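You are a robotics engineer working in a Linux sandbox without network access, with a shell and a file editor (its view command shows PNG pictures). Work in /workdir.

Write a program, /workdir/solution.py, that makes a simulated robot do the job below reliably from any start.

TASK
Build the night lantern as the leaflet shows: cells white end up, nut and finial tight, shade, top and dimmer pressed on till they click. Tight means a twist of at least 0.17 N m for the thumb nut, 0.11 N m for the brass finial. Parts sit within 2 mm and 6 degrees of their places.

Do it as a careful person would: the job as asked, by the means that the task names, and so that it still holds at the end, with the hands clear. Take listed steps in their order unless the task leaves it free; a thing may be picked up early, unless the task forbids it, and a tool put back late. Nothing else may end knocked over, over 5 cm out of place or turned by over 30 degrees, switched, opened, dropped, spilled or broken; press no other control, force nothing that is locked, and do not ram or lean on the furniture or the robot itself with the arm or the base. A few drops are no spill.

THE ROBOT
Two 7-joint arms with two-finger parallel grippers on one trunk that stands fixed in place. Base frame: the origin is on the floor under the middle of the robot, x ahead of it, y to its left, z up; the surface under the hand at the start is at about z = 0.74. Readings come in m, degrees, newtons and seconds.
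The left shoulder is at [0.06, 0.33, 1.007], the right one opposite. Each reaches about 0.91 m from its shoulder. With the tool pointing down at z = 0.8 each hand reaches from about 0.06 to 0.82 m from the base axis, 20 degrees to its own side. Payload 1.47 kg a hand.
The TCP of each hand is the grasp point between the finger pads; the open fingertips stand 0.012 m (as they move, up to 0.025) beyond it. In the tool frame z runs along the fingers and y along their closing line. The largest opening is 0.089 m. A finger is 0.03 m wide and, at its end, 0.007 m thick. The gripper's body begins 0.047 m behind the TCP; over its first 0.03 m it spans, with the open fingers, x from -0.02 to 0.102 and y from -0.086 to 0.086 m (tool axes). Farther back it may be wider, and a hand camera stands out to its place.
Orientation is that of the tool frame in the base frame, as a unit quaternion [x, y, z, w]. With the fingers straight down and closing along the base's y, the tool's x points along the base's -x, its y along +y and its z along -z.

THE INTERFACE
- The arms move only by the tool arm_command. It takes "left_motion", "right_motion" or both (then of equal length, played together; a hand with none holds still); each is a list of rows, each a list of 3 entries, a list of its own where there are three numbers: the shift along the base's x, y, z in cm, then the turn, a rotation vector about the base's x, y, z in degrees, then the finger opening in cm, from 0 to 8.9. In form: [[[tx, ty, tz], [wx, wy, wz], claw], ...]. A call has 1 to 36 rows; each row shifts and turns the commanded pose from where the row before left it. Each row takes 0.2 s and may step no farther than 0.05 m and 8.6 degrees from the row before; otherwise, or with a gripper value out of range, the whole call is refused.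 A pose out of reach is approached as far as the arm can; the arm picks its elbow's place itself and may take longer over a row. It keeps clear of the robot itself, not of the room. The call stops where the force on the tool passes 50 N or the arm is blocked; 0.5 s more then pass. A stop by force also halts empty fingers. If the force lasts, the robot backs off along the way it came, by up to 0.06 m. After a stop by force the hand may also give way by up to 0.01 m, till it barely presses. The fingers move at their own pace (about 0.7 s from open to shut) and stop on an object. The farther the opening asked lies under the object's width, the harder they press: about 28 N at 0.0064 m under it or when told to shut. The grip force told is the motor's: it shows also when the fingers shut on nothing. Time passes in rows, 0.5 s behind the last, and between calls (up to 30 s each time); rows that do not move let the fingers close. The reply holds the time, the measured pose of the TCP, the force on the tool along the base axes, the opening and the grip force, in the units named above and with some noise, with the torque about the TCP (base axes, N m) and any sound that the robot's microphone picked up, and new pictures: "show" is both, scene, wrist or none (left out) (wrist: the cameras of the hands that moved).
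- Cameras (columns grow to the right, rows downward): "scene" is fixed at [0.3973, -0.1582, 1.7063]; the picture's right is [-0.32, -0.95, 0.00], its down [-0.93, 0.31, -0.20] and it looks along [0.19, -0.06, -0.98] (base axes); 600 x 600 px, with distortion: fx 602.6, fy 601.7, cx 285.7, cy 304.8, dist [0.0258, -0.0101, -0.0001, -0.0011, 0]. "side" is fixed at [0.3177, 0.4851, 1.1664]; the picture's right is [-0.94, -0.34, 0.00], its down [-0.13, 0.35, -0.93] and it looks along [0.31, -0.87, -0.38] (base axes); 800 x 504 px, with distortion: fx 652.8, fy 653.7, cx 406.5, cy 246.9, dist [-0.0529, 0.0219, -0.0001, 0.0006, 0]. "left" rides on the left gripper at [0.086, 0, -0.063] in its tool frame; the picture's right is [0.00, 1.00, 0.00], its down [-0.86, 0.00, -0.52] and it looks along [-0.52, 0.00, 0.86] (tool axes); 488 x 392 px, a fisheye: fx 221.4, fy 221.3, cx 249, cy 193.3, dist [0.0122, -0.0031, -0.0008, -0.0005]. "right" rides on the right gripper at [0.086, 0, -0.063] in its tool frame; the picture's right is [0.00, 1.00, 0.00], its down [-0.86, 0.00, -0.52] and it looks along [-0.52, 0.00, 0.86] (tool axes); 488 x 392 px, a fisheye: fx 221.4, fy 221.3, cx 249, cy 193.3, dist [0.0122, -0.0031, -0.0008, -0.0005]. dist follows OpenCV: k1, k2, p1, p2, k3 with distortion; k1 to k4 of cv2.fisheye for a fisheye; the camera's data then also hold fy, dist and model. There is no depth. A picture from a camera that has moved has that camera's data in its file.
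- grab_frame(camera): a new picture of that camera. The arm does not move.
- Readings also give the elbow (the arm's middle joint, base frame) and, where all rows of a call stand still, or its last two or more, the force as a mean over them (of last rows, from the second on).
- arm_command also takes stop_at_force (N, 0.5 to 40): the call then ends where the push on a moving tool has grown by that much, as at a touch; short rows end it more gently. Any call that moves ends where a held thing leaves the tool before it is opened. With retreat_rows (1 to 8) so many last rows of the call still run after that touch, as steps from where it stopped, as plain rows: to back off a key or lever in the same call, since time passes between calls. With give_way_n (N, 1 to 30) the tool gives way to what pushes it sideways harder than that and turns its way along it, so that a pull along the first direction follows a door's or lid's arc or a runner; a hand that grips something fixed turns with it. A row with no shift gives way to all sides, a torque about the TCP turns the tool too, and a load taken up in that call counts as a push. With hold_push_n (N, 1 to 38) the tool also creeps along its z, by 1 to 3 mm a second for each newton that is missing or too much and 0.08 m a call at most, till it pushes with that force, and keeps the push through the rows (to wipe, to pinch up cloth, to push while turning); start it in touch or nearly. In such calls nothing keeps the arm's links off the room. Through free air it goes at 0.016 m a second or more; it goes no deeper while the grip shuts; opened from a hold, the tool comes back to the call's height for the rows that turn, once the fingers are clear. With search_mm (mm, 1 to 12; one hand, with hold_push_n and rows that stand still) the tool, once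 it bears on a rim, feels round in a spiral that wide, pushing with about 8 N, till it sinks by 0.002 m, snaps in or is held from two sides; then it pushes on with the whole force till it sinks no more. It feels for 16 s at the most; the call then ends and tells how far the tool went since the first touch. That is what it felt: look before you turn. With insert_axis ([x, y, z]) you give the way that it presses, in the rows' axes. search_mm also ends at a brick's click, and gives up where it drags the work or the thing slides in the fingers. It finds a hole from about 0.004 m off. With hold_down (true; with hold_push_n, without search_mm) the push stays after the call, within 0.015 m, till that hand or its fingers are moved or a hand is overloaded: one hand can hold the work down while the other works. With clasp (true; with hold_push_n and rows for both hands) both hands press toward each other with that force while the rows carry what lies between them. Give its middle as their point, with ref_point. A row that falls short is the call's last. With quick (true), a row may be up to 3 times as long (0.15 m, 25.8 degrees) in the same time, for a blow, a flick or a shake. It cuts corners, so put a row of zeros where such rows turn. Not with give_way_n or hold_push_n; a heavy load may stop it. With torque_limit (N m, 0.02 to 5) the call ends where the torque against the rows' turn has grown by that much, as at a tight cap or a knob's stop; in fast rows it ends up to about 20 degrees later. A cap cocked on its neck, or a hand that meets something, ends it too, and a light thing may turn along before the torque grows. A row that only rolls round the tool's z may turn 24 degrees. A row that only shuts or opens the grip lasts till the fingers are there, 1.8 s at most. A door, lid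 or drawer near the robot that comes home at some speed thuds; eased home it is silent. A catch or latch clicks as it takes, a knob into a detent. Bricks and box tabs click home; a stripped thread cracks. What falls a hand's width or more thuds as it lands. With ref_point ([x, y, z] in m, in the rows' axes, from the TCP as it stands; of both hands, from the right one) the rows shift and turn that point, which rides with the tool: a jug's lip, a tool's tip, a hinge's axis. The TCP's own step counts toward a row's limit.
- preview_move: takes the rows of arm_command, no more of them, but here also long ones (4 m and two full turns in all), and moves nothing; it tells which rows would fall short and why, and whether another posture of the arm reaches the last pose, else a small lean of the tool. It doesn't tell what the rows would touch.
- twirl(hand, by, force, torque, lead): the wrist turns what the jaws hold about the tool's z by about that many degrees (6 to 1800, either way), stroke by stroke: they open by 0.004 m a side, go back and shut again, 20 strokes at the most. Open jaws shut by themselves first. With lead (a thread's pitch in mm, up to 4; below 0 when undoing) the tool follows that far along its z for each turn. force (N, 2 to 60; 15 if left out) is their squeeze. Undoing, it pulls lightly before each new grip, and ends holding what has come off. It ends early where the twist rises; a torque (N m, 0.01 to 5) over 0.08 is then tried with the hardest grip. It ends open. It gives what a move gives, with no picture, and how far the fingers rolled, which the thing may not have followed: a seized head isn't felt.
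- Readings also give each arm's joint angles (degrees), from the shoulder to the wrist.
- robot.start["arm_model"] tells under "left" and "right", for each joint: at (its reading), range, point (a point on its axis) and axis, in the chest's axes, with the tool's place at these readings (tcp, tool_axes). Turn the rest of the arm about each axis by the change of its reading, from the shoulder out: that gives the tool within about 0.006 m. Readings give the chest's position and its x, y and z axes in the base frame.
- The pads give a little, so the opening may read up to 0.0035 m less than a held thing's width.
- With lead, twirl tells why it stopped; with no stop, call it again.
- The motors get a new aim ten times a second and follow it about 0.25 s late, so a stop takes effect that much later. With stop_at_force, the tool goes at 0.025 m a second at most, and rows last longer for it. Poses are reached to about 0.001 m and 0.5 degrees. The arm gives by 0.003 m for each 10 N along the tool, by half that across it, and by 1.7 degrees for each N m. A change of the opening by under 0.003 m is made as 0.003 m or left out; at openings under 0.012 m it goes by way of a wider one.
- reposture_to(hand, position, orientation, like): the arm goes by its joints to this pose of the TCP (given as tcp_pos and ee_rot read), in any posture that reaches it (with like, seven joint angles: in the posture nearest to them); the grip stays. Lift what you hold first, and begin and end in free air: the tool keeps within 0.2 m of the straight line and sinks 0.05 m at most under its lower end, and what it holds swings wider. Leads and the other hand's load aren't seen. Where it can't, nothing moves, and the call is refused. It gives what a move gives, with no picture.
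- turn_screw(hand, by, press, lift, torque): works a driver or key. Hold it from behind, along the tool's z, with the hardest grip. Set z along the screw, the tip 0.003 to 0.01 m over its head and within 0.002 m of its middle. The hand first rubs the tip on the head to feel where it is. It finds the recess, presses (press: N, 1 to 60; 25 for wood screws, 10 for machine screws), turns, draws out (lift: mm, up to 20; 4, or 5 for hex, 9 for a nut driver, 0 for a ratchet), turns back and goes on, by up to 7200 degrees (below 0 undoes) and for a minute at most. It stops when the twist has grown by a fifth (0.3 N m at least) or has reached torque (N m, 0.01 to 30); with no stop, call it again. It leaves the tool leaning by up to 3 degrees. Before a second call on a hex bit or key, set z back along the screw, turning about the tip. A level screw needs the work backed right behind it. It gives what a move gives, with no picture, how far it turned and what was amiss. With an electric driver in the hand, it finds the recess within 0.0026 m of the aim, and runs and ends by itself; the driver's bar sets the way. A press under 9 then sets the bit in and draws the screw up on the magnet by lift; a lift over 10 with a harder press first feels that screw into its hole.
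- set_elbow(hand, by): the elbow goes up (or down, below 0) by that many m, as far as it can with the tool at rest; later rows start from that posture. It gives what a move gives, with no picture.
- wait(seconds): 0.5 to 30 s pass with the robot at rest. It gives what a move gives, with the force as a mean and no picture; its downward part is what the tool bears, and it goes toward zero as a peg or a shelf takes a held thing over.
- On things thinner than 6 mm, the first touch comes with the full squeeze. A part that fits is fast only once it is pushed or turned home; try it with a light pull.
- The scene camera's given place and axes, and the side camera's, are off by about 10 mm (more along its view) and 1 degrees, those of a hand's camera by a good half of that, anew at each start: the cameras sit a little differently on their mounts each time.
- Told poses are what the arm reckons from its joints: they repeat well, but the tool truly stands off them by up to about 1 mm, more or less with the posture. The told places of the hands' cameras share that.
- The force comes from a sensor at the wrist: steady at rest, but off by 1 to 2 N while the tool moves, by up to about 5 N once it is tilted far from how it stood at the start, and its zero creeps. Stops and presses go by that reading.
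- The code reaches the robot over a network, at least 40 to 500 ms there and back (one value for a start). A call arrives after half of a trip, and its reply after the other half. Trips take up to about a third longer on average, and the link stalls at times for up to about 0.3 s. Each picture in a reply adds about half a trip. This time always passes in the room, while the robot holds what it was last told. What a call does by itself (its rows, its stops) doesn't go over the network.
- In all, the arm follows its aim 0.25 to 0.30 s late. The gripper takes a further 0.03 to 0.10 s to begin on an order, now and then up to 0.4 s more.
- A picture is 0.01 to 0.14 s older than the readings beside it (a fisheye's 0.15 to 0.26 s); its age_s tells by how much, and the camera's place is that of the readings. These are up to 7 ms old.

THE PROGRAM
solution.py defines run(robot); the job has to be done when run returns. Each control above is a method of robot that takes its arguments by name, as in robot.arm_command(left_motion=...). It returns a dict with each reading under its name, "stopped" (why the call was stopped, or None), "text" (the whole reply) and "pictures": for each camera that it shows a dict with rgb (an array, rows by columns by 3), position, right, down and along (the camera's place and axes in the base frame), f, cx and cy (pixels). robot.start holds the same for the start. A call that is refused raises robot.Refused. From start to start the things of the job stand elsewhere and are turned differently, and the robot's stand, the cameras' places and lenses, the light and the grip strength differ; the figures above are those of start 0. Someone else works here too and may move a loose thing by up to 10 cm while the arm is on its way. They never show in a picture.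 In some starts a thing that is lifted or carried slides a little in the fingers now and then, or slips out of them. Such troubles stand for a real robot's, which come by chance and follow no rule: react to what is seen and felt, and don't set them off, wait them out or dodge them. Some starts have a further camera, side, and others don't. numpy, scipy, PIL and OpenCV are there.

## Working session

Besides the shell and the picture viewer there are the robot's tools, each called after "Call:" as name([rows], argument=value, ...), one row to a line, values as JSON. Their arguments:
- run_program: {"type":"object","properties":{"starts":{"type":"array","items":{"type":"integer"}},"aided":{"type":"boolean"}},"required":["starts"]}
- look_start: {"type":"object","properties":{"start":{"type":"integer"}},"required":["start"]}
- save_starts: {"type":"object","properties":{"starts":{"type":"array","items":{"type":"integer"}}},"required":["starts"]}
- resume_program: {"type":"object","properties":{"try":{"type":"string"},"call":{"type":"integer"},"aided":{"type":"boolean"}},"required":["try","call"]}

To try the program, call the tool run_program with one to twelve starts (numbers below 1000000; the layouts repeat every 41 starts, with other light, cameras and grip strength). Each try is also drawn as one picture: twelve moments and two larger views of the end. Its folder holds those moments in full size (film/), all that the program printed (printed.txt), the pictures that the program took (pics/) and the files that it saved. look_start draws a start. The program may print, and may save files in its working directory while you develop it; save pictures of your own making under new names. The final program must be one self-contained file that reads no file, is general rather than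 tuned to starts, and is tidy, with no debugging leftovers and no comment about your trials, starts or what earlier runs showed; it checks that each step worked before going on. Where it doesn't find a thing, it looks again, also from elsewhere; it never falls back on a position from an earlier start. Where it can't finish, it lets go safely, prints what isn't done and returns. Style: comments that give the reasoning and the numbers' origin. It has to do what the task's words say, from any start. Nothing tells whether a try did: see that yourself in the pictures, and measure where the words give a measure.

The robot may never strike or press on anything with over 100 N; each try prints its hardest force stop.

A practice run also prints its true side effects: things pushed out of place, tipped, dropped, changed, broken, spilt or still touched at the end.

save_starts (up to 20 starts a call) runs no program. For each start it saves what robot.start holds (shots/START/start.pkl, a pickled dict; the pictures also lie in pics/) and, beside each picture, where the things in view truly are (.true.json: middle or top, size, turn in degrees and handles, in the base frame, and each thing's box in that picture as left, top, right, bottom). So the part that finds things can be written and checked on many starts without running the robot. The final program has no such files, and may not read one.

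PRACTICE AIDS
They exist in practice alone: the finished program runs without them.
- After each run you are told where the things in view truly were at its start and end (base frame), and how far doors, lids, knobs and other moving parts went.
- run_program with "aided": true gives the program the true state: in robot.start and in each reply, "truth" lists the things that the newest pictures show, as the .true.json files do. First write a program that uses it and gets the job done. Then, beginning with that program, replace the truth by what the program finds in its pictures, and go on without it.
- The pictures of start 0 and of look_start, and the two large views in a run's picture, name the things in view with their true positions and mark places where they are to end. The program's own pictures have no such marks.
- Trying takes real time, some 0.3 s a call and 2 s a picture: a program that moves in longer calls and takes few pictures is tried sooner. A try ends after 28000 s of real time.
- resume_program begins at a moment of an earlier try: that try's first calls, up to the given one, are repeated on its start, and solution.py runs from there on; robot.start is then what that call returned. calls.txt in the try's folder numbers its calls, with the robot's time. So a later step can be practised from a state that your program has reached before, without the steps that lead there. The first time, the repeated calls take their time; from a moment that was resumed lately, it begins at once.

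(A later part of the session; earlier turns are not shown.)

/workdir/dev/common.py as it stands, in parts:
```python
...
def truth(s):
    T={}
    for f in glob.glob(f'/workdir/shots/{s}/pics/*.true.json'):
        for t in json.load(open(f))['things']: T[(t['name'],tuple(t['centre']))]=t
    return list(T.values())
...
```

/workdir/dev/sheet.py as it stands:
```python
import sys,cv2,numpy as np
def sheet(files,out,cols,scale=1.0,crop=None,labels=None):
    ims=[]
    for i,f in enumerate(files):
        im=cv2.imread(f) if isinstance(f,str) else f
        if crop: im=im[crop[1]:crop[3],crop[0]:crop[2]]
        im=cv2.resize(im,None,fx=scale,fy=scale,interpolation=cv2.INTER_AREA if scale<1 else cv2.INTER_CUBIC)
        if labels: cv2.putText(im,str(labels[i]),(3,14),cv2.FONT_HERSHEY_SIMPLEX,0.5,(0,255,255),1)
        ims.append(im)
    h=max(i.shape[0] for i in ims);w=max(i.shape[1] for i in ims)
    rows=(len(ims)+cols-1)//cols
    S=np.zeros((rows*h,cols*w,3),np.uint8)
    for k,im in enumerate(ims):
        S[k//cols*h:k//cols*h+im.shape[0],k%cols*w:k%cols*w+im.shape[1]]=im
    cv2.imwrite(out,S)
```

View /workdir/view/a.png

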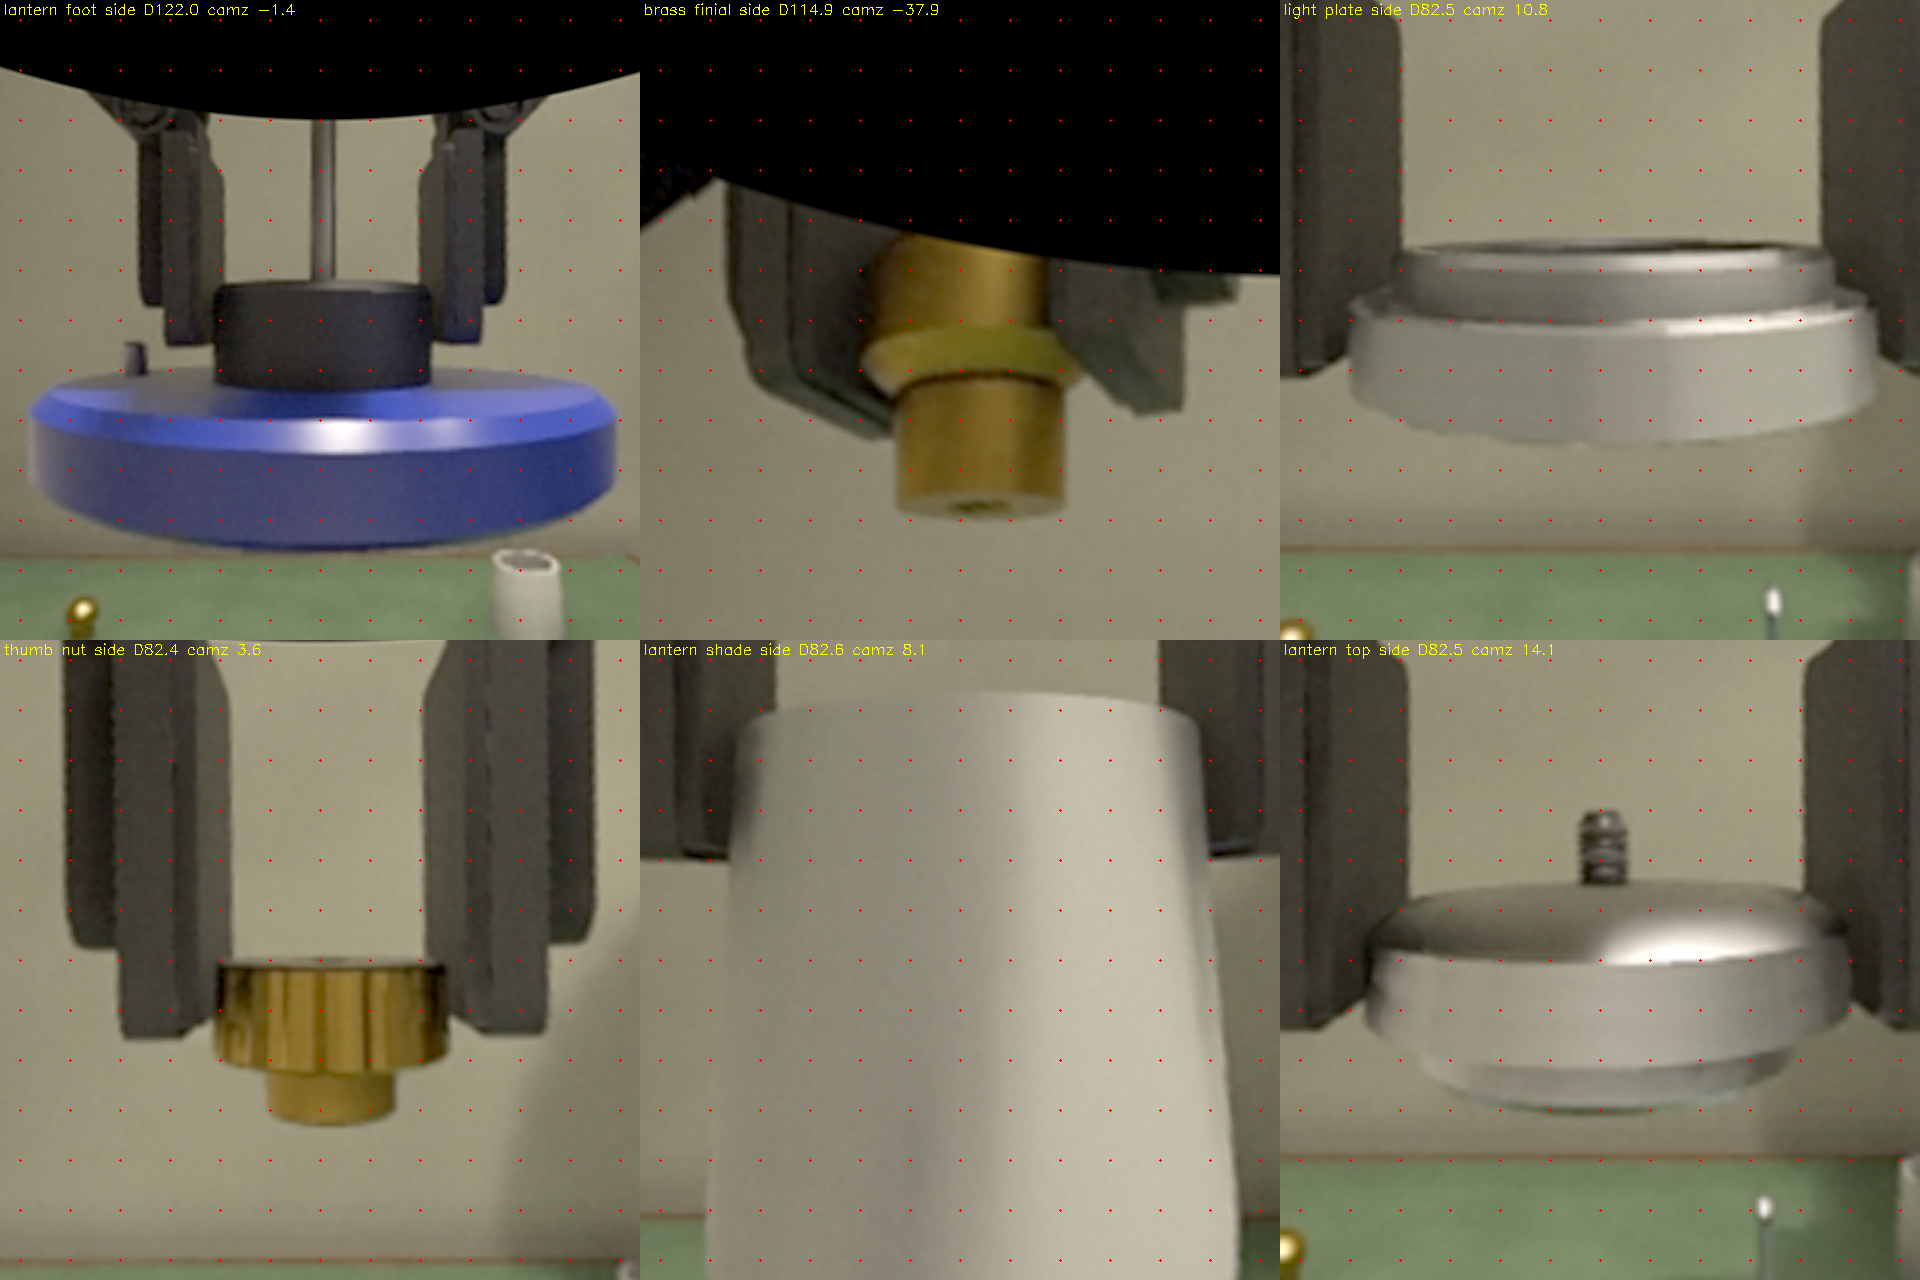

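```bash
cd /workdir; mkdir -p src; cat > src/a_head.py <<'E'
import numpy as np
import cv2
from scipy.spatial.transform import Rotation

MM = 1e-3
UP = np.array([0.0, 0.0, 1.0])
TABLE_Z = 0.74  # told height of the table; the camera fit is tied to it


def unit(v):
    return v / (np.linalg.norm(v, axis=-1, keepdims=True) + 1e-12)


def turn(rotvec):
    """Rotation matrix of a rotation vector in radians."""
    return cv2.Rodrigues(np.asarray(rotvec, float))[0]


def about_z(degrees):
    return turn(UP * np.radians(degrees))


def rotvec_of(matrix):
    return Rotation.from_matrix(matrix).as_rotvec()


def wrap(degrees, period=360.0):
    return (degrees + period / 2) % period - period / 2


def bearing(v):
    return float(np.degrees(np.arctan2(v[1], v[0])))


def heading(degrees):
    return about_z(degrees)[:, 0]


def angle_between(a, b):
    return float(np.degrees(np.arccos(np.clip(unit(a) @ unit(b), -1, 1))))

E
cat > src/c_shape.py <<'E'

class Solid:
    """A body of revolution about an upright axis through `at` (mm).

    `outline` is its half section as (radius, height) in mm, running outward along the
    bottom, up the outside and back over the top. A third entry 0 marks a corner that
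    shows no edge. A hollow solid is a hole cut out of the others."""
    CELL = 0.25 * MM  # grid of the inside test

    def __init__(self, outline, at=(0, 0), hollow=False):
        self.points = np.array([p[:2] for p in outline], float) * MM
        self.rings = [q for p, q in zip(outline, self.points) if p[0] > 0 and len(p) == 2]
        self.at = np.array([at[0], at[1], 0.0]) * MM
        self.hollow = hollow
        columns, rows = (self.points.max(0) / self.CELL).astype(int) + 8
        mask = np.zeros((rows + 4, columns), np.uint8)
        corners = np.round((self.points / self.CELL + [0, 4]) * 16).astype(np.int32)
        cv2.fillPoly(mask, [corners], 1, shift=4)
        # Half a millimetre is shaved off, so that a ray that only grazes is not hidden.
        shave = cv2.dilate if hollow else cv2.erode
        self.mask = shave(mask, np.ones((5, 5), np.uint8)) > 0

    def contains(self, points):
        r = np.hypot(points[..., 0] - self.at[0], points[..., 1] - self.at[1])
        column = np.minimum(r / self.CELL + 0.5, self.mask.shape[1] - 1).astype(int)
        row = np.clip(points[..., 2] / self.CELL + 4.5, 0, self.mask.shape[0] - 1).astype(int)
        return self.mask[row, column]

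    def edges(self, eye, spacing):
        """Points and tangents of the rims and of the outline as seen from `eye`."""
        points, tangents = [], []
        for r, z in self.rings:
            a = np.linspace(0, 2 * np.pi, max(12, int(2 * np.pi * r / spacing)), endpoint=False)
            points.append(np.c_[r * np.cos(a), r * np.sin(a), np.full(len(a), z)])
            tangents.append(np.c_[-np.sin(a), np.cos(a), np.zeros(len(a))])
        eye = eye - self.at
        for (r0, z0), (r1, z1) in zip(self.points, self.points[1:]):
            if self.hollow or z1 - z0 < 3 * MM or r0 == 0:
                continue
            # The two lines of a cone along which the rays from the eye graze it.
            c = (r0 + (r1 - r0) / (z1 - z0) * (eye[2] - z0)) / (np.hypot(*eye[:2]) + 1e-9)
            if abs(c) > 0.9:
                continue
            count = max(1, int((z1 - z0) / spacing))
            s = (np.arange(count)[:, None] + 0.5) / count
            for a in np.arctan2(eye[1], eye[0]) + np.array([1, -1]) * np.arccos(c):
                low = np.array([r0 * np.cos(a), r0 * np.sin(a), z0])
                high = np.array([r1 * np.cos(a), r1 * np.sin(a), z1])
                points.append(low + s * (high - low))
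                tangents.append(np.tile(unit(high - low), (count, 1)))
        if not points:
            return np.zeros((0, 3)), np.zeros((0, 3))
        return np.vstack(points) + self.at, np.vstack(tangents)


class Shape:
    """A part's form: solids with a common origin in the middle of its underside."""

    def __init__(self, *solids):
        self.solids = solids
        self.radius = max(s.points[:, 0].max() + np.linalg.norm(s.at) for s in solids)
        self.height = max(s.points[:, 1].max() for s in solids)

    def contains(self, points):
        inside = np.zeros(points.shape[:-1], bool)
        for solid in self.solids:
            inside = inside & ~solid.contains(points) if solid.hollow else inside | solid.contains(points)
        return inside

    def edges(self, eye, spacing):
        found = [s.edges(eye, spacing) for s in self.solids]
        return np.vstack([f[0] for f in found]), np.vstack([f[1] for f in found])


class Thing:
    """A shape at a pose in the base frame."""

    def __init__(self, name, position, rotation=None, shape=None):
        self.name = name
        self.shape = shape or SHAPES[name]
        self.position = np.array(position, float)
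        self.rotation = np.eye(3) if rotation is None else np.array(rotation, float)

    @property
    def axis(self):
        return self.rotation[:, 2]

    @property
    def middle(self):
        return self.position + self.axis * self.shape.height / 2

    @property
    def bound(self):
        return np.hypot(self.shape.radius, self.shape.height / 2)

    @property
    def tilt(self):
        return angle_between(self.axis, UP)

    def copy(self):
        return Thing(self.name, self.position, self.rotation, self.shape)

    def local(self, points):
        return (points - self.position) @ self.rotation

    def placed(self, points):
        return points @ self.rotation.T + self.position

    def move(self, step):
        """Shift by step[:3] and turn about the middle by step[3:]."""
        middle = self.middle
        self.rotation = turn(step[3:]) @ self.rotation
        self.position = middle + step[:3] - self.axis * self.shape.height / 2

    def hides(self, points, eye):
        """Which of the points this thing hides from the eye."""
        ray = unit(eye - points)
        along = np.einsum("ij,ij->i", self.middle - points, ray)
        miss = np.linalg.norm(points + ray * along[:, None] - self.middle, axis=1)
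        near = (miss < self.bound) & (along > -self.bound)
        hidden = np.zeros(len(points), bool)
        if near.any():
            steps = np.arange(-self.bound, self.bound, 1.2 * MM)  # the thinnest wall is 2.4 mm
            t = np.clip(along[near, None] + steps, 0.6 * MM, np.linalg.norm(eye - points[near], axis=1)[:, None])
            walk = self.local(points[near])[:, None] + t[..., None] * (ray[near] @ self.rotation)[:, None]
            hidden[near] = self.shape.contains(walk).any(1)
        return hidden

E
cat > src/d_view.py <<'E'

def tip_reach(opening):
    """How far the fingertips stand beyond the TCP.

    The fingers swing on links; a link of 55 mm gives the told 12 mm when open and 25 mm
    at the most."""
    return np.sqrt(0.055 ** 2 - (opening / 2 - 0.009) ** 2) - 0.030


def finger_boxes(opening):
    """The fingers as boxes (low corner, high corner) in the tool frame."""
    half, tip = opening / 2, tip_reach(opening)
    one_side = [((-0.015, half, tip - 0.045), (0.015, half + 0.007, tip)),  # pad
                ((-0.015, half, tip - 0.062), (0.015, half + 0.013, tip - 0.008)),  # its back
                ((-0.018, half, -0.075), (0.018, half + 0.030, tip - 0.045))]  # links
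    boxes = np.array(one_side)
    mirrored = boxes * [1, -1, 1]
    mirrored[:, :, 1] = mirrored[:, ::-1, 1].copy()
    return np.concatenate([boxes, mirrored])


class View:
    """A picture with its camera.

    `mount` is the camera's error as shift and turn in its own axes. All views of one
    camera share the array, so that they follow when it is fitted anew. `hand` is the tool's
    (position, axes, opening) for a camera that rides on a gripper."""

    def __init__(self, picture, mount, hand=None):
        self.picture, self.mount, self.hand = picture, mount, hand
        self.told_position = np.array(picture["position"], float)
        self.told_axes = np.array([picture["right"], picture["down"], picture["along"]], float).T
        self.fisheye = picture.get("model") == "fisheye"
        self.focal = np.array([picture["f"], picture.get("fy", picture["f"])])
        self.centre = np.array([picture["cx"], picture["cy"]])
        self.dist = np.array(picture.get("dist", np.zeros(5)), float)
        self.rgb = np.asarray(picture["rgb"], np.float32)
        # The logarithm makes an edge in the hand's shadow count like one in the light;
        # the offset keeps the grain of the darkest places from counting as edges.
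        self.tone = np.log(cv2.GaussianBlur(self.rgb, (0, 0), 0.6) + 25)

    @property
    def eye(self):
        return self.told_position + self.told_axes @ self.mount[:3]

    @property
    def axes(self):
        return self.told_axes @ turn(self.mount[3:])

    def pixels(self, points):
        c = (points - self.eye) @ self.axes
        k = self.dist
        if self.fisheye:
            r = np.hypot(c[..., 0], c[..., 1]) + 1e-12
            t = np.arctan2(r, c[..., 2])
            bent = t * np.polyval([k[3], k[2], k[1], k[0], 1], t * t)
            flat = c[..., :2] * (bent / r)[..., None]
        else:
            x, y = (c[..., i] / np.maximum(c[..., 2], 1e-3) for i in (0, 1))
            r2 = np.minimum(x * x + y * y, 1.0)
            radial = np.polyval([k[4], k[1], k[0], 1], r2)
            flat = np.stack([x * radial + 2 * k[2] * x * y + k[3] * (r2 + 2 * x * x),
                             y * radial + k[2] * (r2 + 2 * y * y) + 2 * k[3] * x * y], -1)
        return flat * self.focal + self.centre

    def on_plane(self, pixels, z):
        """Where the rays through the pixels meet the level plane at height z."""
        pixels = np.asarray(pixels, float).reshape(-1, 1, 2)
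        matrix = np.array([[self.focal[0], 0, self.centre[0]], [0, self.focal[1], self.centre[1]], [0, 0, 1]])
        undistort = cv2.fisheye.undistortPoints if self.fisheye else cv2.undistortPoints
        flat = undistort(pixels, matrix, self.dist).reshape(-1, 2)
        rays = np.c_[flat, np.ones(len(flat))] @ self.axes.T
        return self.eye + rays * ((z - self.eye[2]) / np.minimum(rays[:, 2], -1e-3))[:, None]

    def in_frame(self, pixels, margin=4):
        rows, columns = self.rgb.shape[:2]
        inside = (pixels > margin).all(-1) & (pixels < [columns - 1 - margin, rows - 1 - margin]).all(-1)
        if self.fisheye:  # the image circle is as wide as the picture
            inside &= np.linalg.norm(pixels - self.centre, axis=-1) < columns / 2 - 8 - margin
        return inside

    def behind_hand(self, points, margin=1.0 * MM):
        """Which points the camera's own gripper hides."""
        if self.hand is None:
            return np.zeros(len(points), bool)
        position, axes, opening = self.hand
        boxes = np.concatenate([finger_boxes(opening), [((-0.04, -0.06, -0.2), (0.02, 0.06, -0.043))]])
        start = (self.eye - position) @ axes
        ray = ((points - self.eye) @ axes)[:, None] + 1e-12
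        a, b = (boxes[:, 0] - margin - start) / ray, (boxes[:, 1] + margin - start) / ray
        enter, leave = np.minimum(a, b).max(-1), np.maximum(a, b).min(-1)
        return ((enter < leave) & (enter < 1) & (leave > 0)).any(1)

    def shows(self, points, things=()):
        """Which points are in the picture and hidden neither by the hand nor by the things."""
        seen = self.in_frame(self.pixels(points)) & ~self.behind_hand(points)
        for thing in things:
            seen[seen] = ~thing.hides(points[seen], self.eye)
        return seen

    def scale_at(self, point):
        """Metres to a pixel."""
        return np.linalg.norm(point - self.eye) / self.focal[0]

    def sample(self, image, pixels, mode=cv2.INTER_LINEAR):
        grid = pixels.reshape(len(pixels), -1, 2).astype(np.float32)
        values = cv2.remap(image, grid, None, mode, borderMode=cv2.BORDER_REPLICATE)
        return values.reshape(pixels.shape[:-1] + image.shape[2:])

E
cat > src/e_fit.py <<'E'

EDGE_HALF = 0.035  # slope of the tone, per pixel, at which an edge counts half


def saturate(slope):
    return slope / (slope + EDGE_HALF)


class Outline:
    """The edges of a thing that a view shows, with their normals in the picture."""

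    def __init__(self, view, thing, others=(), spacing=2.5):
        self.view, self.thing = view, thing
        points, tangents = thing.shape.edges(thing.local(view.eye), spacing * view.scale_at(thing.middle))
        seen = view.shows(thing.placed(points), [thing, *others])
        self.local, tangents = points[seen], tangents[seen] @ thing.rotation.T
        self.count = len(self.local)
        self.pixels = view.pixels(self.points)
        self.along = unit(view.pixels(self.points + tangents * 0.1 * MM) - self.pixels)
        self.normals = self.along[:, ::-1] * [1, -1]

    @property
    def points(self):
        return self.thing.placed(self.local)

    def contrast(self, shifts):
        """Mean edge strength across the outline, less that along it, for shifts in pixels."""
        view = self.view
        at = self.pixels[:, None] + shifts
        total = 0
        for sign, way in ((1, self.normals), (-1, self.along)):
            step = 0.8 * way[:, None]
            slope = (view.sample(view.tone, at + step) - view.sample(view.tone, at - step)) / 1.6
            total = total + sign * saturate(np.linalg.norm(slope, axis=-1))
        return total.mean(0)

    def best_shift(self, reach):
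        """The shift of up to `reach` pixels that lays the outline best on the picture."""
        span = np.arange(-round(reach), round(reach) + 1.0)
        shifts = np.stack(np.meshgrid(span, span), -1).reshape(-1, 2)
        shifts = shifts[np.linalg.norm(shifts, axis=1) <= reach + 0.5]
        return shifts[np.argmax(self.contrast(shifts))]

    def measure(self, reach):
        """Find the picture's edge next to each point, to a fraction of a pixel."""
        offsets = np.arange(-reach - 1, reach + 1.01, 0.5)
        line = self.pixels[:, None] + offsets[:, None] * self.normals[:, None]
        tone = sum(self.view.sample(self.view.tone, line + s * self.along[:, None], cv2.INTER_CUBIC)
                   for s in (-1.0, 0.0, 1.0)) / 3
        slope = np.linalg.norm(tone[:, 2:] - tone[:, :-2], axis=-1)
        left, mid, right = slope[:, :-2], slope[:, 1:-1], slope[:, 2:]
        offsets = offsets[2:-2]
        merit = saturate(mid) * ((mid >= left) & (mid > right)) * np.exp(-0.5 * (offsets / reach) ** 2)
        rows, best = np.arange(self.count), merit.argmax(1)
        a, b, c = left[rows, best], mid[rows, best], right[rows, best]
        offset = offsets[best] + np.clip(0.25 * (a - c) / np.minimum(a - 2 * b + c, -1e-9), -0.25, 0.25)
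        self.found = self.pixels + offset[:, None] * self.normals
        self.weights = saturate(b) ** 2 * (merit[rows, best] > 0)

    def residuals(self):
        return np.einsum("ij,ij->i", self.found - self.view.pixels(self.points), self.normals)

    def slopes(self):
        """Pixels across each edge for a metre that its point moves along x, y and z."""
        moved = self.view.pixels(self.points[:, None] + np.eye(3) * 1e-5) - self.view.pixels(self.points)[:, None]
        return np.einsum("ikj,ij->ik", moved, self.normals) / 1e-5

    def robust_weights(self, residuals, scale):
        return self.weights / (1 + (residuals / scale) ** 2) ** 2


# What a fit may change: rows of (shift, turn) in the base frame.
ON_TABLE = np.eye(6)[[0, 1]]
ON_TABLE_TURNING = np.eye(6)[[0, 1, 5]]
IN_SPACE = np.eye(6)[[0, 1, 2]]


def snap(thing, view, reach, others=()):
    """Slide the thing on its level, by up to `reach` m, onto the edges in the view."""
    outline = Outline(view, thing, others, spacing=4.0)
    if outline.count < 8:
        return
    shift = outline.best_shift(max(2.0, reach / view.scale_at(thing.middle)))
    anchor = outline.points.mean(0)
    thing.position = thing.position + view.on_plane(view.pixels(anchor) + shift, anchor[2])[0] - anchor


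def refine(thing, views, freedom=ON_TABLE, others=(), reaches=(2.5, 1.5, 1.5)):
    """Fit the thing's pose to the edges in the views; returns their mean contrast."""
    outlines = []
    for reach in reaches:
        outlines = [o for o in (Outline(v, thing, others) for v in views) if o.count >= 8]
        if not outlines:
            return 0.0
        for outline in outlines:
            outline.measure(reach)
        slopes = np.vstack([o.slopes() for o in outlines])
        levers = np.vstack([o.points for o in outlines]) - thing.middle
        jacobian = np.c_[slopes, np.cross(levers, slopes)] @ freedom.T
        residuals = np.concatenate([o.residuals() for o in outlines])
        weights = np.concatenate([o.weights for o in outlines])
        # A weak pull toward the guess (5 mm, 0.1 rad) holds what the edges leave open.
        prior = np.diag(0.3 / (np.abs(freedom) @ ([5 * MM] * 3 + [0.1] * 3)) ** 2)
        step = np.zeros(len(freedom))
        for scale in reach * np.array([1.0, 0.7, 0.5, 0.5]):
            w = weights / (1 + ((residuals - jacobian @ step) / scale) ** 2) ** 2
            step = np.linalg.solve((jacobian.T * w) @ jacobian + prior, (jacobian.T * w) @ residuals)
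        thing.move(step @ freedom)
    return float(np.average([o.contrast(np.zeros((1, 2)))[0] for o in outlines], weights=[o.count for o in outlines]))

E
cat > dev/geo.py <<'E'
import sys; sys.path.insert(0,'/workdir/dev')
from common import *
for f in ('a_head','c_shape','d_view','e_fit'): exec(open(f'/workdir/src/{f}.py').read())
np.set_printoptions(precision=2,suppress=True,linewidth=200)
NAME={'lantern foot':'foot','green cell':'cell','battery barrel':'barrel','brass collar':'collar','light plate':'plate','amber filter':'filter','thumb nut':'nut','lantern shade':'shade','lantern top':'top','brass finial':'finial','dimmer cap':'dimmer'}
def tube(ri,ro,h): return [(ri,0),(ro,0),(ro,h),(ri,h)]
G={
'foot':(dict(R=56,z1=12,r2=53,z2=15.5,zb=18,rh=22.5,zh=36,Rc=12.5,rc=7.6,Rp=45,rp=2.3,zp=24,a0=-90,ah=-90,rr=3),
  lambda p:[Solid([(0,0),(p.R,0),(p.R,p.z1),(p.r2,p.z2),(p.rh,p.zb),(p.rh,p.zh),(p.rr,p.zh,0),(p.rr,87),(0,87)]),
     Solid([(0,15),(p.rp,15,0),(p.rp,p.zp),(0,p.zp)],at=p.Rp*heading(p.a0))]+
     [Solid([(0,19),(p.rc,19,0),(p.rc,p.zh),(p.rc,p.zh+1,0),(0,p.zh+1)],at=p.Rc*heading(p.ah+120*k),hollow=True) for k in range(3)]),
'cell':(dict(r=7.1,zb=39,h=49,rn=2.6),lambda p:[Solid([(0,0),(p.r,0),(p.r,p.zb),(p.r,p.h),(p.rn,p.h,0),(p.rn,50.3),(0,50.3)])]),
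'barrel':(dict(ri=23.5,ro=27,h=52),lambda p:[Solid(tube(p.ri,p.ro,p.h))]),
'collar':(dict(ri=27.5,ro=30,h=12),lambda p:[Solid(tube(p.ri,p.ro,p.h))]),
'filter':(dict(ri=16.5,ro=19,h=34),lambda p:[Solid(tube(p.ri,p.ro,p.h))]),
'plate':(dict(rh=3.6,R=27,z1=8,ro=23,ri=20,h=14,zf=8),lambda p:[Solid([(p.rh,0),(p.R,0),(p.R,p.z1),(p.ro,p.z1),(p.ro,p.h),(p.ri,p.h),(p.ri,p.zf),(p.rh,p.zf)])]),
'nut':(dict(rh=3.2,rb=7,z1=6,R=12.3,h=16),lambda p:[Solid([(p.rh,0),(p.rb,0),(p.rb,p.z1,0),(p.R,p.z1),(p.R,p.h),(p.rh,p.h)])]),
'shade':(dict(rb=23.5,R=27,r1=26.6,r2=25.4,r3=23.5,ri=20,h=52),lambda p:[Solid([(p.rb,0),(p.R,0),(p.r1,18,0),(p.r2,36,0),(p.r3,p.h),(p.ri,p.h)])]),
'top':(dict(rp=19.7,z1=6,R=25,z2=14,zd=18.5,rs=2.5,h=26),lambda p:[Solid([(0,0),(p.rp,0),(p.rp,p.z1,0),(p.R,p.z1),(p.R,p.z2),(15,(p.z2+2*p.zd)/3,0),(p.rs,p.zd,0),(p.rs,p.h),(0,p.h)])]),
'finial':(dict(rb=9,z1=12,rn=8.5,z2=16,R=12.5,z3=23,rt=8,h=28),lambda p:[Solid([(0,0),(p.rb,0),(p.rb,p.z1,0),(p.rn,p.z1+.1,0),(p.R,p.z2),(p.R,p.z3),(p.rt,p.h),(0,p.h)])]),
'dimmer':(dict(R=8.3,h=15),lambda p:[Solid([(0,0),(p.R,0),(p.R,p.h),(0,p.h)])]),
}
class P_(dict):
    __getattr__=dict.__getitem__
def mk(n,p=None): return Shape(*G[n][1](P_(p or G[n][0])))
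import os
if os.path.exists('/workdir/dev/geo.json'):
    for n,p in json.load(open('/workdir/dev/geo.json')).items(): G[n][0].update({k:v for k,v in p.items() if k in G[n][0]})
SHAPES={n:mk(n) for n in G}
def things_of(T):
    return [Thing(NAME[t['name']],[*t['centre'][:2],0.74],about_z(t['yaw'])) for t in T if t['name'] in NAME]
def view_of(l,mount):
    r=l['read'];h=l['cam']
    return View(l['pic'],mount,(np.array(r[h+'_tcp_pos']),Rot.from_quat(r[h+'_ee_rot']).as_matrix(),r[h+'_gripper_width']))
def draw(v,things,k=3,crop=None,gamma=0.6):
    im=(np.clip(v.rgb/255,0,1)**gamma*255).astype(np.uint8)[:,:,::-1]
    im=cv2.resize(im,None,fx=k,fy=k,interpolation=cv2.INTER_CUBIC)
    for t in things:
        o=Outline(v,t,[u for u in things if u is not t],spacing=3)
        for p in o.pixels: cv2.circle(im,(int((p[0]+.5)*k),int((p[1]+.5)*k)),0,(0,0,255),2 if k>4 else 1)
    if crop is not None:
        c=(v.pixels(crop[0])*k).astype(int);h=crop[1]
        im=cv2.copyMakeBorder(im,h,h,h,h,0)[max(c[1],0):c[1]+2*h,max(c[0],0):c[0]+2*h]
    return im
def bundle(views,things,mount,reaches=(3,2,1.5,1.5),view_sd=0.3e-3):
    for reach in reaches:
        n=6+3*len(things)+3*len(views); rows=[]
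        for j,v in enumerate(views):
            for i,t in enumerate(things):
                if np.linalg.norm(t.middle-v.eye)>0.4: continue
                o=Outline(v,t,[u for u in things if u is not t])
                if o.count<8: continue
                o.measure(reach); s=o.slopes(); J=np.zeros((o.count,n))
                J[:,:3]=-s@v.told_axes; J[:,3:6]=-np.cross(o.points-v.eye,s)@v.axes
                J[:,6+3*i:8+3*i]=s[:,:2]
                if t.name=='foot': J[:,8+3*i]=np.cross(o.points-t.middle,s)[:,2]
                k=6+3*len(things)+3*j; J[:,k:k+3]=-s
                rows.append((J,o.residuals(),o.weights))
        J,r,w0=(np.concatenate(x) for x in zip(*rows))
        sd=np.r_[[.01]*3,[.02]*3,np.tile([.01,.01,.1],len(things)),[view_sd]*(3*len(views))]
        off=np.zeros(n); off[6+3*len(things):]=np.concatenate([getattr(v,'off',np.zeros(3)) for v in views])
        x=np.zeros(n);Pm=1/sd**2
        for sc in reach*np.array([1,.7,.5,.5]):
            w=w0/(1+((r-J@x)/sc)**2)**2
            x=np.linalg.solve((J.T*w)@J+np.diag(Pm),(J.T*w)@r-Pm*off)
        mount+=x[:6]
        for i,t in enumerate(things): t.move(np.r_[x[6+3*i:8+3*i],0,0,0,x[8+3*i]])
        for j,v in enumerate(views):
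            d=x[6+3*len(things)+3*j:][:3]; v.off=getattr(v,'off',np.zeros(3))+d; v.told_position=v.told_position+d
    return np.sqrt(np.average((r-J@x)**2,weights=w))
def coarse(views,things,mount):
    for it in range(2):
        A=[];b=[]
        for v in views:
            for t in things:
                if t.name not in('foot','barrel','shade','filter','collar','plate','top') or np.linalg.norm(t.middle-v.eye)>0.35: continue
                o=Outline(v,t,spacing=5)
                if o.count<30: continue
                sh=o.best_shift(0.014/v.scale_at(t.middle)); c=o.points.mean(0); u0=v.pixels(c); Jm=[]
                for k in range(6):
                    mount[k]+=1e-5; Jm.append((v.pixels(c)-u0)/1e-5); mount[k]-=1e-5
                A.append(np.array(Jm).T); b.append(sh)
        A=np.vstack(A);b=np.concatenate(b);x=np.zeros(6)
        for sc in (20,10,5,3,2,2):
            w=1/(1+((b-A@x)/sc)**2); x=np.linalg.solve((A.T*w)@A+np.diag(1/np.array([.01]*3+[.02]*3)**2),(A.T*w)@b)
        mount+=x
def load(run,s,nmax=None):
    L=pickle.load(open(f'/workdir/runs/{run}_start{s}/log.pkl','rb'))
    mount=np.zeros(6); V=[view_of(l,mount) for l in L[:nmax] if l['cam']=='right']; T=things_of(truth(s))
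    return V,T,mount
if __name__=='__main__':
    import time
    V,T,m=load('004',19); t0=time.time()
    coarse(V[:8],T,m); print(m*1000,time.time()-t0)
    sheet([draw(V[i],T,3,(T[0].middle,300)) for i in (8,9,10)],'view/a.png',3)
E
python3 dev/geo.py
```

```text
[-5.74  1.47  3.13 -1.7  -2.   -2.99] 0.9053118228912354
```

View /workdir/view/a.png

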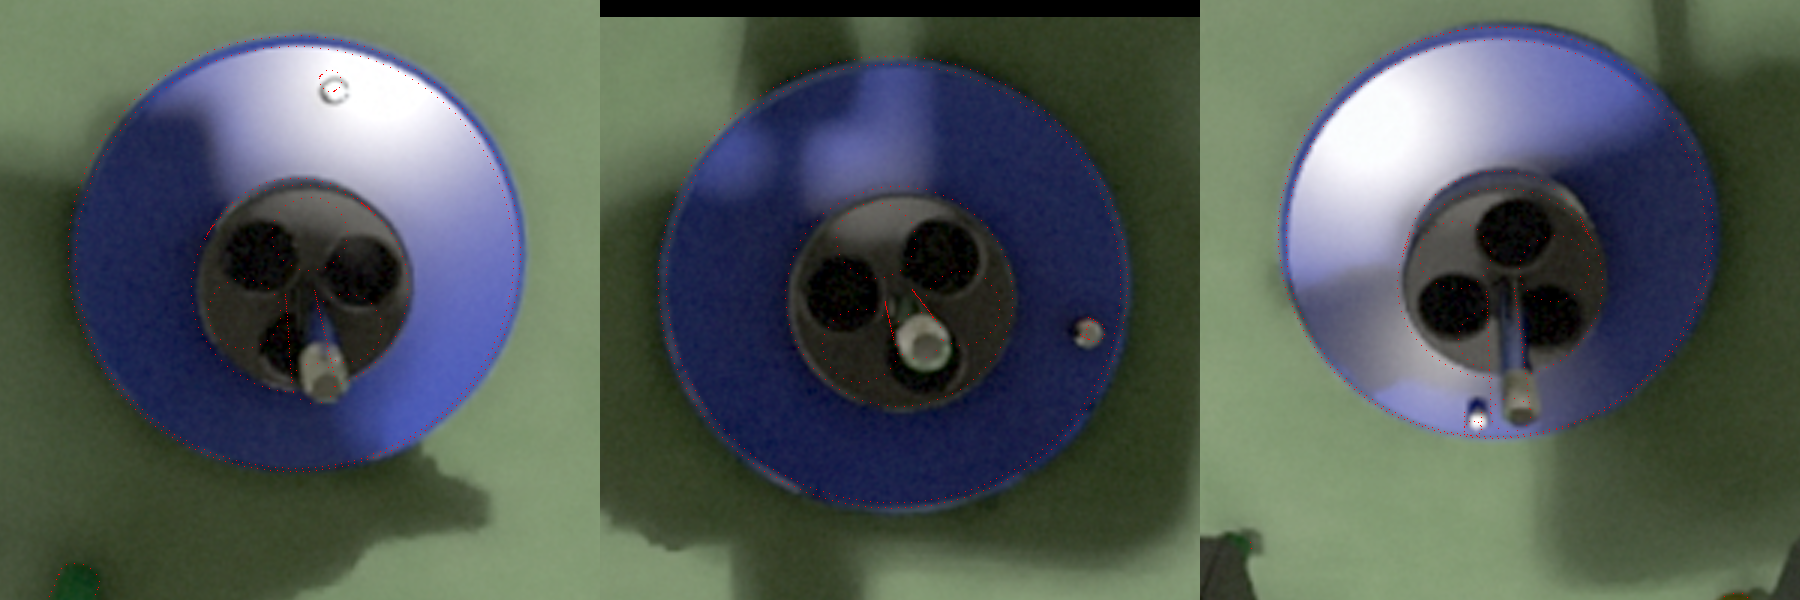

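```bash
cd /workdir; sed -i 's/a0=-90,ah=-90/a0=-90,ah=90/' dev/geo.py; cat > dev/geofit.py <<'E'
from geo import *
import time
D=[]
for s in (10,19,26):
    V,T,m=load('004',s); V=[v for v in V]; coarse(V[:8],T,m); D.append((V,T,m))
def near(t,V): return [v for v in V if np.linalg.norm(t.middle-v.eye)<0.21 and v.in_frame(v.pixels(t.middle),10)]
def score(n,p):
    sh=mk(n,p); tot=0;cnt=0
    for V,T,m in D:
        for t in T:
            if t.name!=n: continue
            u=Thing(n,t.position,t.rotation,sh)
            for v in sorted(near(t,V),key=lambda v:np.linalg.norm(t.middle-v.eye))[:7]:
                o=Outline(v,u,spacing=2.0)
                if o.count>8: tot+=o.contrast(np.zeros((1,2)))[0]; cnt+=1
    return tot/max(cnt,1)
FIX={'foot':['R'],'top':['rp','z1'],'nut':['rb','z1','h'],'shade':['R','h'],'finial':['h','z1','rn'],'barrel':['h'],'collar':['h'],'filter':['h'],'plate':['h'],'dimmer':['h']}
for it in range(2):
    for V,T,m in D:
        for t in T: t.shape=mk(t.name)
        t0=time.time(); rms=bundle(V,T,m,(3,2,1.5) if it==0 else (1.5,1.5)); print(m*1000,rms,'off sd',np.std([v.off for v in V],0)*1000,time.time()-t0,flush=True)
    for n in G:
        p=G[n][0]
        for k in p:
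            if k in FIX.get(n,[]): continue
            st=(0.5 if it==0 else 0.2)*(2 if k[0] in 'za' else 1)
            c=[p[k]+st*j for j in (-2,-1,0,1,2)]; sc=np.array([score(n,{**p,k:x}) for x in c]); j=sc.argmax()
            p[k]=round(float(c[j]+(0.5*st*(sc[j-1]-sc[j+1])/(sc[j-1]-2*sc[j]+sc[j+1]) if 0<j<4 else 0)),2)
        print(n,p,round(score(n,p),3),flush=True)
json.dump({n:G[n][0] for n in G},open('/workdir/dev/geo.json','w'))
for (V,T,m),s in zip(D,(10,19,26)):
    print(np.array([t.position[:2]-u.position[:2] for t,u in zip(T,things_of(truth(s)))]).T*1000)
pickle.dump([([(v.told_position) for v in V],[(t.position,t.rotation) for t in T],m) for V,T,m in D],open('/workdir/dev/geofit.pkl','wb'))
E
time python3 dev/geofit.py
```

```text
[  1.01   7.21   2.15 -11.39   9.15   6.85] 0.4263737962491729 off sd [0.35 0.36 0.29] 5.163177490234375
[-7.41  0.58  2.86 -5.15  2.3  -0.74] 0.3746879928232342 off sd [0.25 0.3  0.29] 5.813080787658691
[-1.11 -0.49  5.2   4.32  3.21  3.32] 0.4391264633693368 off sd [0.24 0.32 0.28] 5.103004693984985
foot {'R': 56, 'z1': 13.31, 'r2': 54.0, 'z2': 17.5, 'zb': 16.0, 'rh': 22.47, 'zh': 34.86, 'Rc': 12.12, 'rc': 7.85, 'Rp': 44.0, 'rp': 2.56, 'zp': 22.0, 'a0': -90.22, 'ah': 89.7, 'rr': 2.65} 0.414
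cell {'r': 7.28, 'zb': 38.77, 'h': 48.87, 'rn': 2.93} 0.359
barrel {'ri': 23.4, 'ro': 26.85, 'h': 52} 0.41
collar {'ri': 27.19, 'ro': 30.19, 'h': 12} 0.405
filter {'ri': 15.86, 'ro': 18.92, 'h': 34} 0.426
plate {'rh': 3.27, 'R': 27.11, 'z1': 8.31, 'ro': 22.38, 'ri': 20.05, 'h': 14, 'zf': 7.88} 0.497
nut {'rh': 4.2, 'rb': 7, 'z1': 6, 'R': 12.95, 'h': 16} 0.358
shade {'rb': 23.29, 'R': 27, 'r1': 26.46, 'r2': 24.91, 'r3': 23.57, 'ri': 20.25, 'h': 52} 0.497
top {'rp': 19.7, 'z1': 6, 'R': 24.77, 'z2': 13.7, 'zd': 20.5, 'rs': 1.5, 'h': 25.0} 0.468
finial {'rb': 8.0, 'z1': 12, 'rn': 8.5, 'z2': 14.0, 'R': 12.79, 'z3': 23.62, 'rt': 7.82, 'h': 28} 0.339
dimmer {'R': 8.55, 'h': 15} 0.316
[  1.02   7.28   1.72 -11.89   8.97   7.22] 0.43451485928770467 off sd [0.32 0.33 0.32] 2.9217746257781982
[-7.41  0.65  2.51 -5.64  2.27 -0.7 ] 0.3877383202225246 off sd [0.25 0.26 0.26] 2.8267767429351807
[-1.11 -0.66  4.71  2.24  3.05  3.34] 0.4442344223601244 off sd [0.27 0.34 0.29] 2.6118063926696777
foot {'R': 56, 'z1': 13.42, 'r2': 54.2, 'z2': 17.66, 'zb': 15.74, 'rh': 22.69, 'zh': 35.16, 'Rc': 12.07, 'rc': 7.85, 'Rp': 43.93, 'rp': 2.65, 'zp': 21.2, 'a0': -90.15, 'ah': 89.7, 'rr': 2.6} 0.413
cell {'r': 7.41, 'zb': 39.24, 'h': 49.06, 'rn': 3.11} 0.365
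barrel {'ri': 23.34, 'ro': 26.88, 'h': 52} 0.414
collar {'ri': 27.27, 'ro': 30.33, 'h': 12} 0.406
filter {'ri': 15.81, 'ro': 18.86, 'h': 34} 0.426
plate {'rh': 2.87, 'R': 27.14, 'z1': 8.35, 'ro': 22.27, 'ri': 20.13, 'h': 14, 'zf': 7.9} 0.504
nut {'rh': 4.19, 'rb': 7, 'z1': 6, 'R': 13.01, 'h': 16} 0.346
shade {'rb': 23.37, 'R': 27, 'r1': 26.06, 'r2': 24.76, 'r3': 23.58, 'ri': 20.07, 'h': 52} 0.497
top {'rp': 19.7, 'z1': 6, 'R': 24.79, 'z2': 14.0, 'zd': 21.3, 'rs': 1.56, 'h': 24.87} 0.455
finial {'rb': 8.26, 'z1': 12, 'rn': 8.5, 'z2': 14.8, 'R': 12.82, 'z3': 23.85, 'rt': 7.93, 'h': 28} 0.341
dimmer {'R': 8.95, 'h': 15} 0.327
[[ 0.03  0.35  0.46 -0.57 -0.67  0.34 -0.06 -0.21 -0.86 -1.01 -0.79 -1.23 -0.45]
 [-0.46 -0.66  0.11 -0.26 -0.38 -0.13 -0.3   0.12 -0.28 -0.48  0.01 -0.25 -0.5 ]]
[[ 0.34 -0.19  0.81  0.22  0.42  0.55  0.49  0.58  0.84  0.15  0.21  0.39  0.65]
 [ 0.39  0.46  0.67  0.08  0.18 -0.06  1.   -0.45 -0.14 -0.25 -0.01  0.4  -0.21]]
[[ 0.56  0.27  0.39  0.52  0.42  0.01 -0.12 -0.06  0.14 -0.09  0.63 -0.61  0.71]
 [ 0.28  1.26  0.69  0.73  1.03  0.98  1.39  0.72  0.34  0.38  0.35  0.25  0.8 ]]
real	1m51.694s
user	1m55.032s
sys	0m2.415s
```

```bash
cd /workdir; python3 - <<'E'
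s=open('src/d_view.py').read()
s=s.replace('''        # The logarithm makes an edge in the hand's shadow count like one in the light;
        # the offset keeps the grain of the darkest places from counting as edges.
        self.tone = np.log(cv2.GaussianBlur(self.rgb, (0, 0), 0.6) + 25)
''','''        # Edges are taken relative to the brightness round them, so that one in the hand's
        # shadow counts like one in the light; the offset keeps dark grain from counting.
        self.tone = cv2.GaussianBlur(self.rgb, (0, 0), 0.6) + 25
''')
open('src/d_view.py','w').write(s)
s=open('src/e_fit.py').read()
s=s.replace('''            slope = (view.sample(view.tone, at + step) - view.sample(view.tone, at - step)) / 1.6
''','''            ahead, behind = view.sample(view.tone, at + step), view.sample(view.tone, at - step)
            slope = (ahead - behind) / (0.8 * (ahead + behind))
''')
s=s.replace('''        slope = np.linalg.norm(tone[:, 2:] - tone[:, :-2], axis=-1)
''','''        slope = np.linalg.norm((tone[:, 2:] - tone[:, :-2]) / tone.mean(1, keepdims=True), axis=-1)
''')
open('src/e_fit.py','w').write(s)
import json
g=json.load(open('dev/geo.json'))
g['foot'].update(z1=13,r2=53,z2=16,zb=16,rh=22.6,zh=35,Rc=12.1,rc=7.8,Rp=44,rp=2.5,zp=22,a0=-90,ah=90,rr=2.7)
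g['cell'].update(r=7.1,rn=2.7); g['nut'].update(R=12.5,rh=3.8); g['top'].update(R=25,rs=2.3,h=26,zd=18.5); g['dimmer'].update(R=8.4); g['finial'].update(R=12.5,rb=9,z2=16); g['plate'].update(rh=3.4); g['collar'].update(ro=30,ri=27.5)
json.dump(g,open('dev/geo.json','w'))
E
cat > dev/rings.py <<'E'
from geo import *
D=[]
for s in (10,19,26):
    V,T,m=load('004',s); coarse(V[:8],T,m); print(bundle(V,T,m,(3,2,1.5,1.5)),m*1000); D.append((V,T,m))
for n in G:
  for si,sol in enumerate(SHAPES[n].solids):
    for r,z in sol.rings:
        A=[];b=[];W=[];C=[]
        for V,T,m in D:
            for t in T:
                if t.name!=n: continue
                for v in V:
                    if np.linalg.norm(t.middle-v.eye)>0.2: continue
                    o=Outline(v,t,[u for u in T if u is not t and np.linalg.norm(u.position-t.position)<0.12],spacing=2)
                    if o.count<8: continue
                    q=o.local-sol.at; k=(abs(np.hypot(q[:,0],q[:,1])-r)<1e-6)&(abs(q[:,2]-z)<1e-6)
                    if not k.any(): continue
                    o.measure(1.5); s=o.slopes()[k]; rad=unit(q[k]*[1,1,0])@t.rotation.T
                    A.append(np.c_[(s*rad).sum(1),s[:,2]]*1e-3); b.append(o.residuals()[k]); W.append(o.weights[k])
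        if not A: continue
        A,b,W=map(np.concatenate,(A,b,W)); x=np.zeros(2)
        for sc in (2,1,.7,.7):
            w=W/(1+((b-A@x)/sc)**2)**2; x=np.linalg.solve((A.T*w)@A+np.eye(2)*1e-2,(A.T*w)@b)
        print(n,si,'(%.1f,%.1f)->(%.2f,%.2f) n=%d w=%.2f rms %.2f'%(r*1e3,z*1e3,r*1e3+x[0],z*1e3+x[1],len(b),W.mean(),np.sqrt(np.average((b-A@x)**2,weights=W))))
E
time python3 dev/rings.py
```

```text
0.3563337991264032 [  1.02   7.37   1.91 -11.05   9.19   6.27]
0.3131057867737697 [-7.41  0.69  2.66 -5.09  2.22 -0.77]
0.36490384574165774 [-1.07 -0.47  4.9   3.93  2.84  3.17]
foot 0 (56.0,0.0)->(55.72,1.49) n=2144 w=0.64 rms 0.81
foot 0 (56.0,13.0)->(56.02,12.94) n=8936 w=0.75 rms 0.35
foot 0 (53.0,16.0)->(53.03,16.04) n=8630 w=0.59 rms 0.54
foot 0 (22.6,16.0)->(22.70,16.17) n=1314 w=0.77 rms 0.44
foot 0 (22.6,35.0)->(22.85,34.22) n=3542 w=0.71 rms 0.66
foot 0 (2.7,87.0)->(2.58,86.86) n=327 w=0.67 rms 1.00
foot 1 (2.5,22.0)->(2.40,22.51) n=456 w=0.74 rms 0.85
foot 2 (7.8,35.0)->(7.76,35.28) n=1185 w=0.79 rms 0.70
foot 3 (7.8,35.0)->(7.73,35.41) n=1200 w=0.81 rms 0.74
foot 4 (7.8,35.0)->(7.75,35.46) n=1137 w=0.80 rms 0.73
cell 0 (7.1,0.0)->(7.04,0.97) n=1182 w=0.64 rms 0.59
cell 0 (7.1,39.2)->(7.25,38.26) n=1120 w=0.74 rms 0.53
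cell 0 (7.1,49.1)->(7.26,48.83) n=1889 w=0.76 rms 0.49
cell 0 (2.7,50.3)->(2.74,50.22) n=759 w=0.69 rms 0.52
barrel 0 (23.3,0.0)->(23.50,0.46) n=529 w=0.58 rms 0.51
barrel 0 (26.9,0.0)->(26.84,0.79) n=420 w=0.68 rms 0.48
barrel 0 (26.9,52.0)->(26.68,52.00) n=1191 w=0.76 rms 0.56
barrel 0 (23.3,52.0)->(23.41,51.87) n=1030 w=0.68 rms 0.59
collar 0 (27.5,0.0)->(27.49,0.13) n=855 w=0.55 rms 0.69
collar 0 (30.0,0.0)->(29.88,0.20) n=519 w=0.64 rms 0.70
collar 0 (30.0,12.0)->(30.00,11.69) n=1358 w=0.79 rms 0.45
collar 0 (27.5,12.0)->(27.36,11.83) n=1239 w=0.81 rms 0.63
filter 0 (15.8,0.0)->(15.81,0.84) n=448 w=0.68 rms 0.52
filter 0 (18.9,0.0)->(18.96,1.10) n=584 w=0.70 rms 0.46
filter 0 (18.9,34.0)->(18.74,33.92) n=1208 w=0.79 rms 0.39
filter 0 (15.8,34.0)->(15.97,33.97) n=1012 w=0.84 rms 0.36
plate 0 (3.4,0.0)->(2.43,1.55) n=14 w=0.34 rms 0.70
plate 0 (27.1,0.0)->(26.63,-0.47) n=174 w=0.50 rms 0.78
plate 0 (27.1,8.3)->(27.01,8.41) n=313 w=0.88 rms 0.19
plate 0 (22.3,8.3)->(22.25,7.65) n=135 w=0.78 rms 0.66
plate 0 (22.3,14.0)->(22.66,13.73) n=253 w=0.60 rms 0.69
plate 0 (20.1,14.0)->(19.98,13.26) n=231 w=0.65 rms 0.43
plate 0 (20.1,7.9)->(19.76,8.64) n=129 w=0.79 rms 0.61
plate 0 (3.4,7.9)->(3.35,7.85) n=44 w=0.90 rms 0.20
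nut 0 (3.8,0.0)->(3.73,1.03) n=72 w=0.66 rms 0.73
nut 0 (7.0,0.0)->(9.74,3.63) n=65 w=0.77 rms 0.40
nut 0 (12.5,6.0)->(12.33,6.26) n=732 w=0.66 rms 0.62
nut 0 (12.5,16.0)->(12.23,15.64) n=1376 w=0.79 rms 0.49
nut 0 (3.8,16.0)->(3.57,16.05) n=415 w=0.84 rms 0.57
shade 0 (23.4,0.0)->(23.16,0.26) n=683 w=0.66 rms 0.50
shade 0 (27.0,0.0)->(27.05,0.27) n=1067 w=0.77 rms 0.31
shade 0 (23.6,52.0)->(23.61,52.10) n=1924 w=0.73 rms 0.32
shade 0 (20.1,52.0)->(20.05,52.11) n=1650 w=0.86 rms 0.23
top 0 (19.7,0.0)->(21.78,2.31) n=6 w=0.85 rms 0.14
top 0 (25.0,6.0)->(24.87,5.63) n=278 w=0.64 rms 0.62
top 0 (25.0,14.0)->(25.01,13.92) n=1040 w=0.71 rms 0.40
top 0 (2.3,26.0)->(1.96,26.13) n=98 w=0.75 rms 0.98
finial 0 (9.0,0.0)->(8.88,-0.00) n=192 w=0.58 rms 0.66
finial 0 (12.5,16.0)->(12.42,15.02) n=366 w=0.58 rms 0.65
finial 0 (12.5,23.9)->(12.51,23.93) n=721 w=0.68 rms 0.39
finial 0 (7.9,28.0)->(7.97,28.31) n=449 w=0.56 rms 0.45
dimmer 0 (8.4,0.0)->(8.31,0.27) n=406 w=0.70 rms 0.46
dimmer 0 (8.4,15.0)->(8.48,13.90) n=711 w=0.62 rms 0.67
real	0m30.394s
user	0m33.296s
sys	0m1.700s
```

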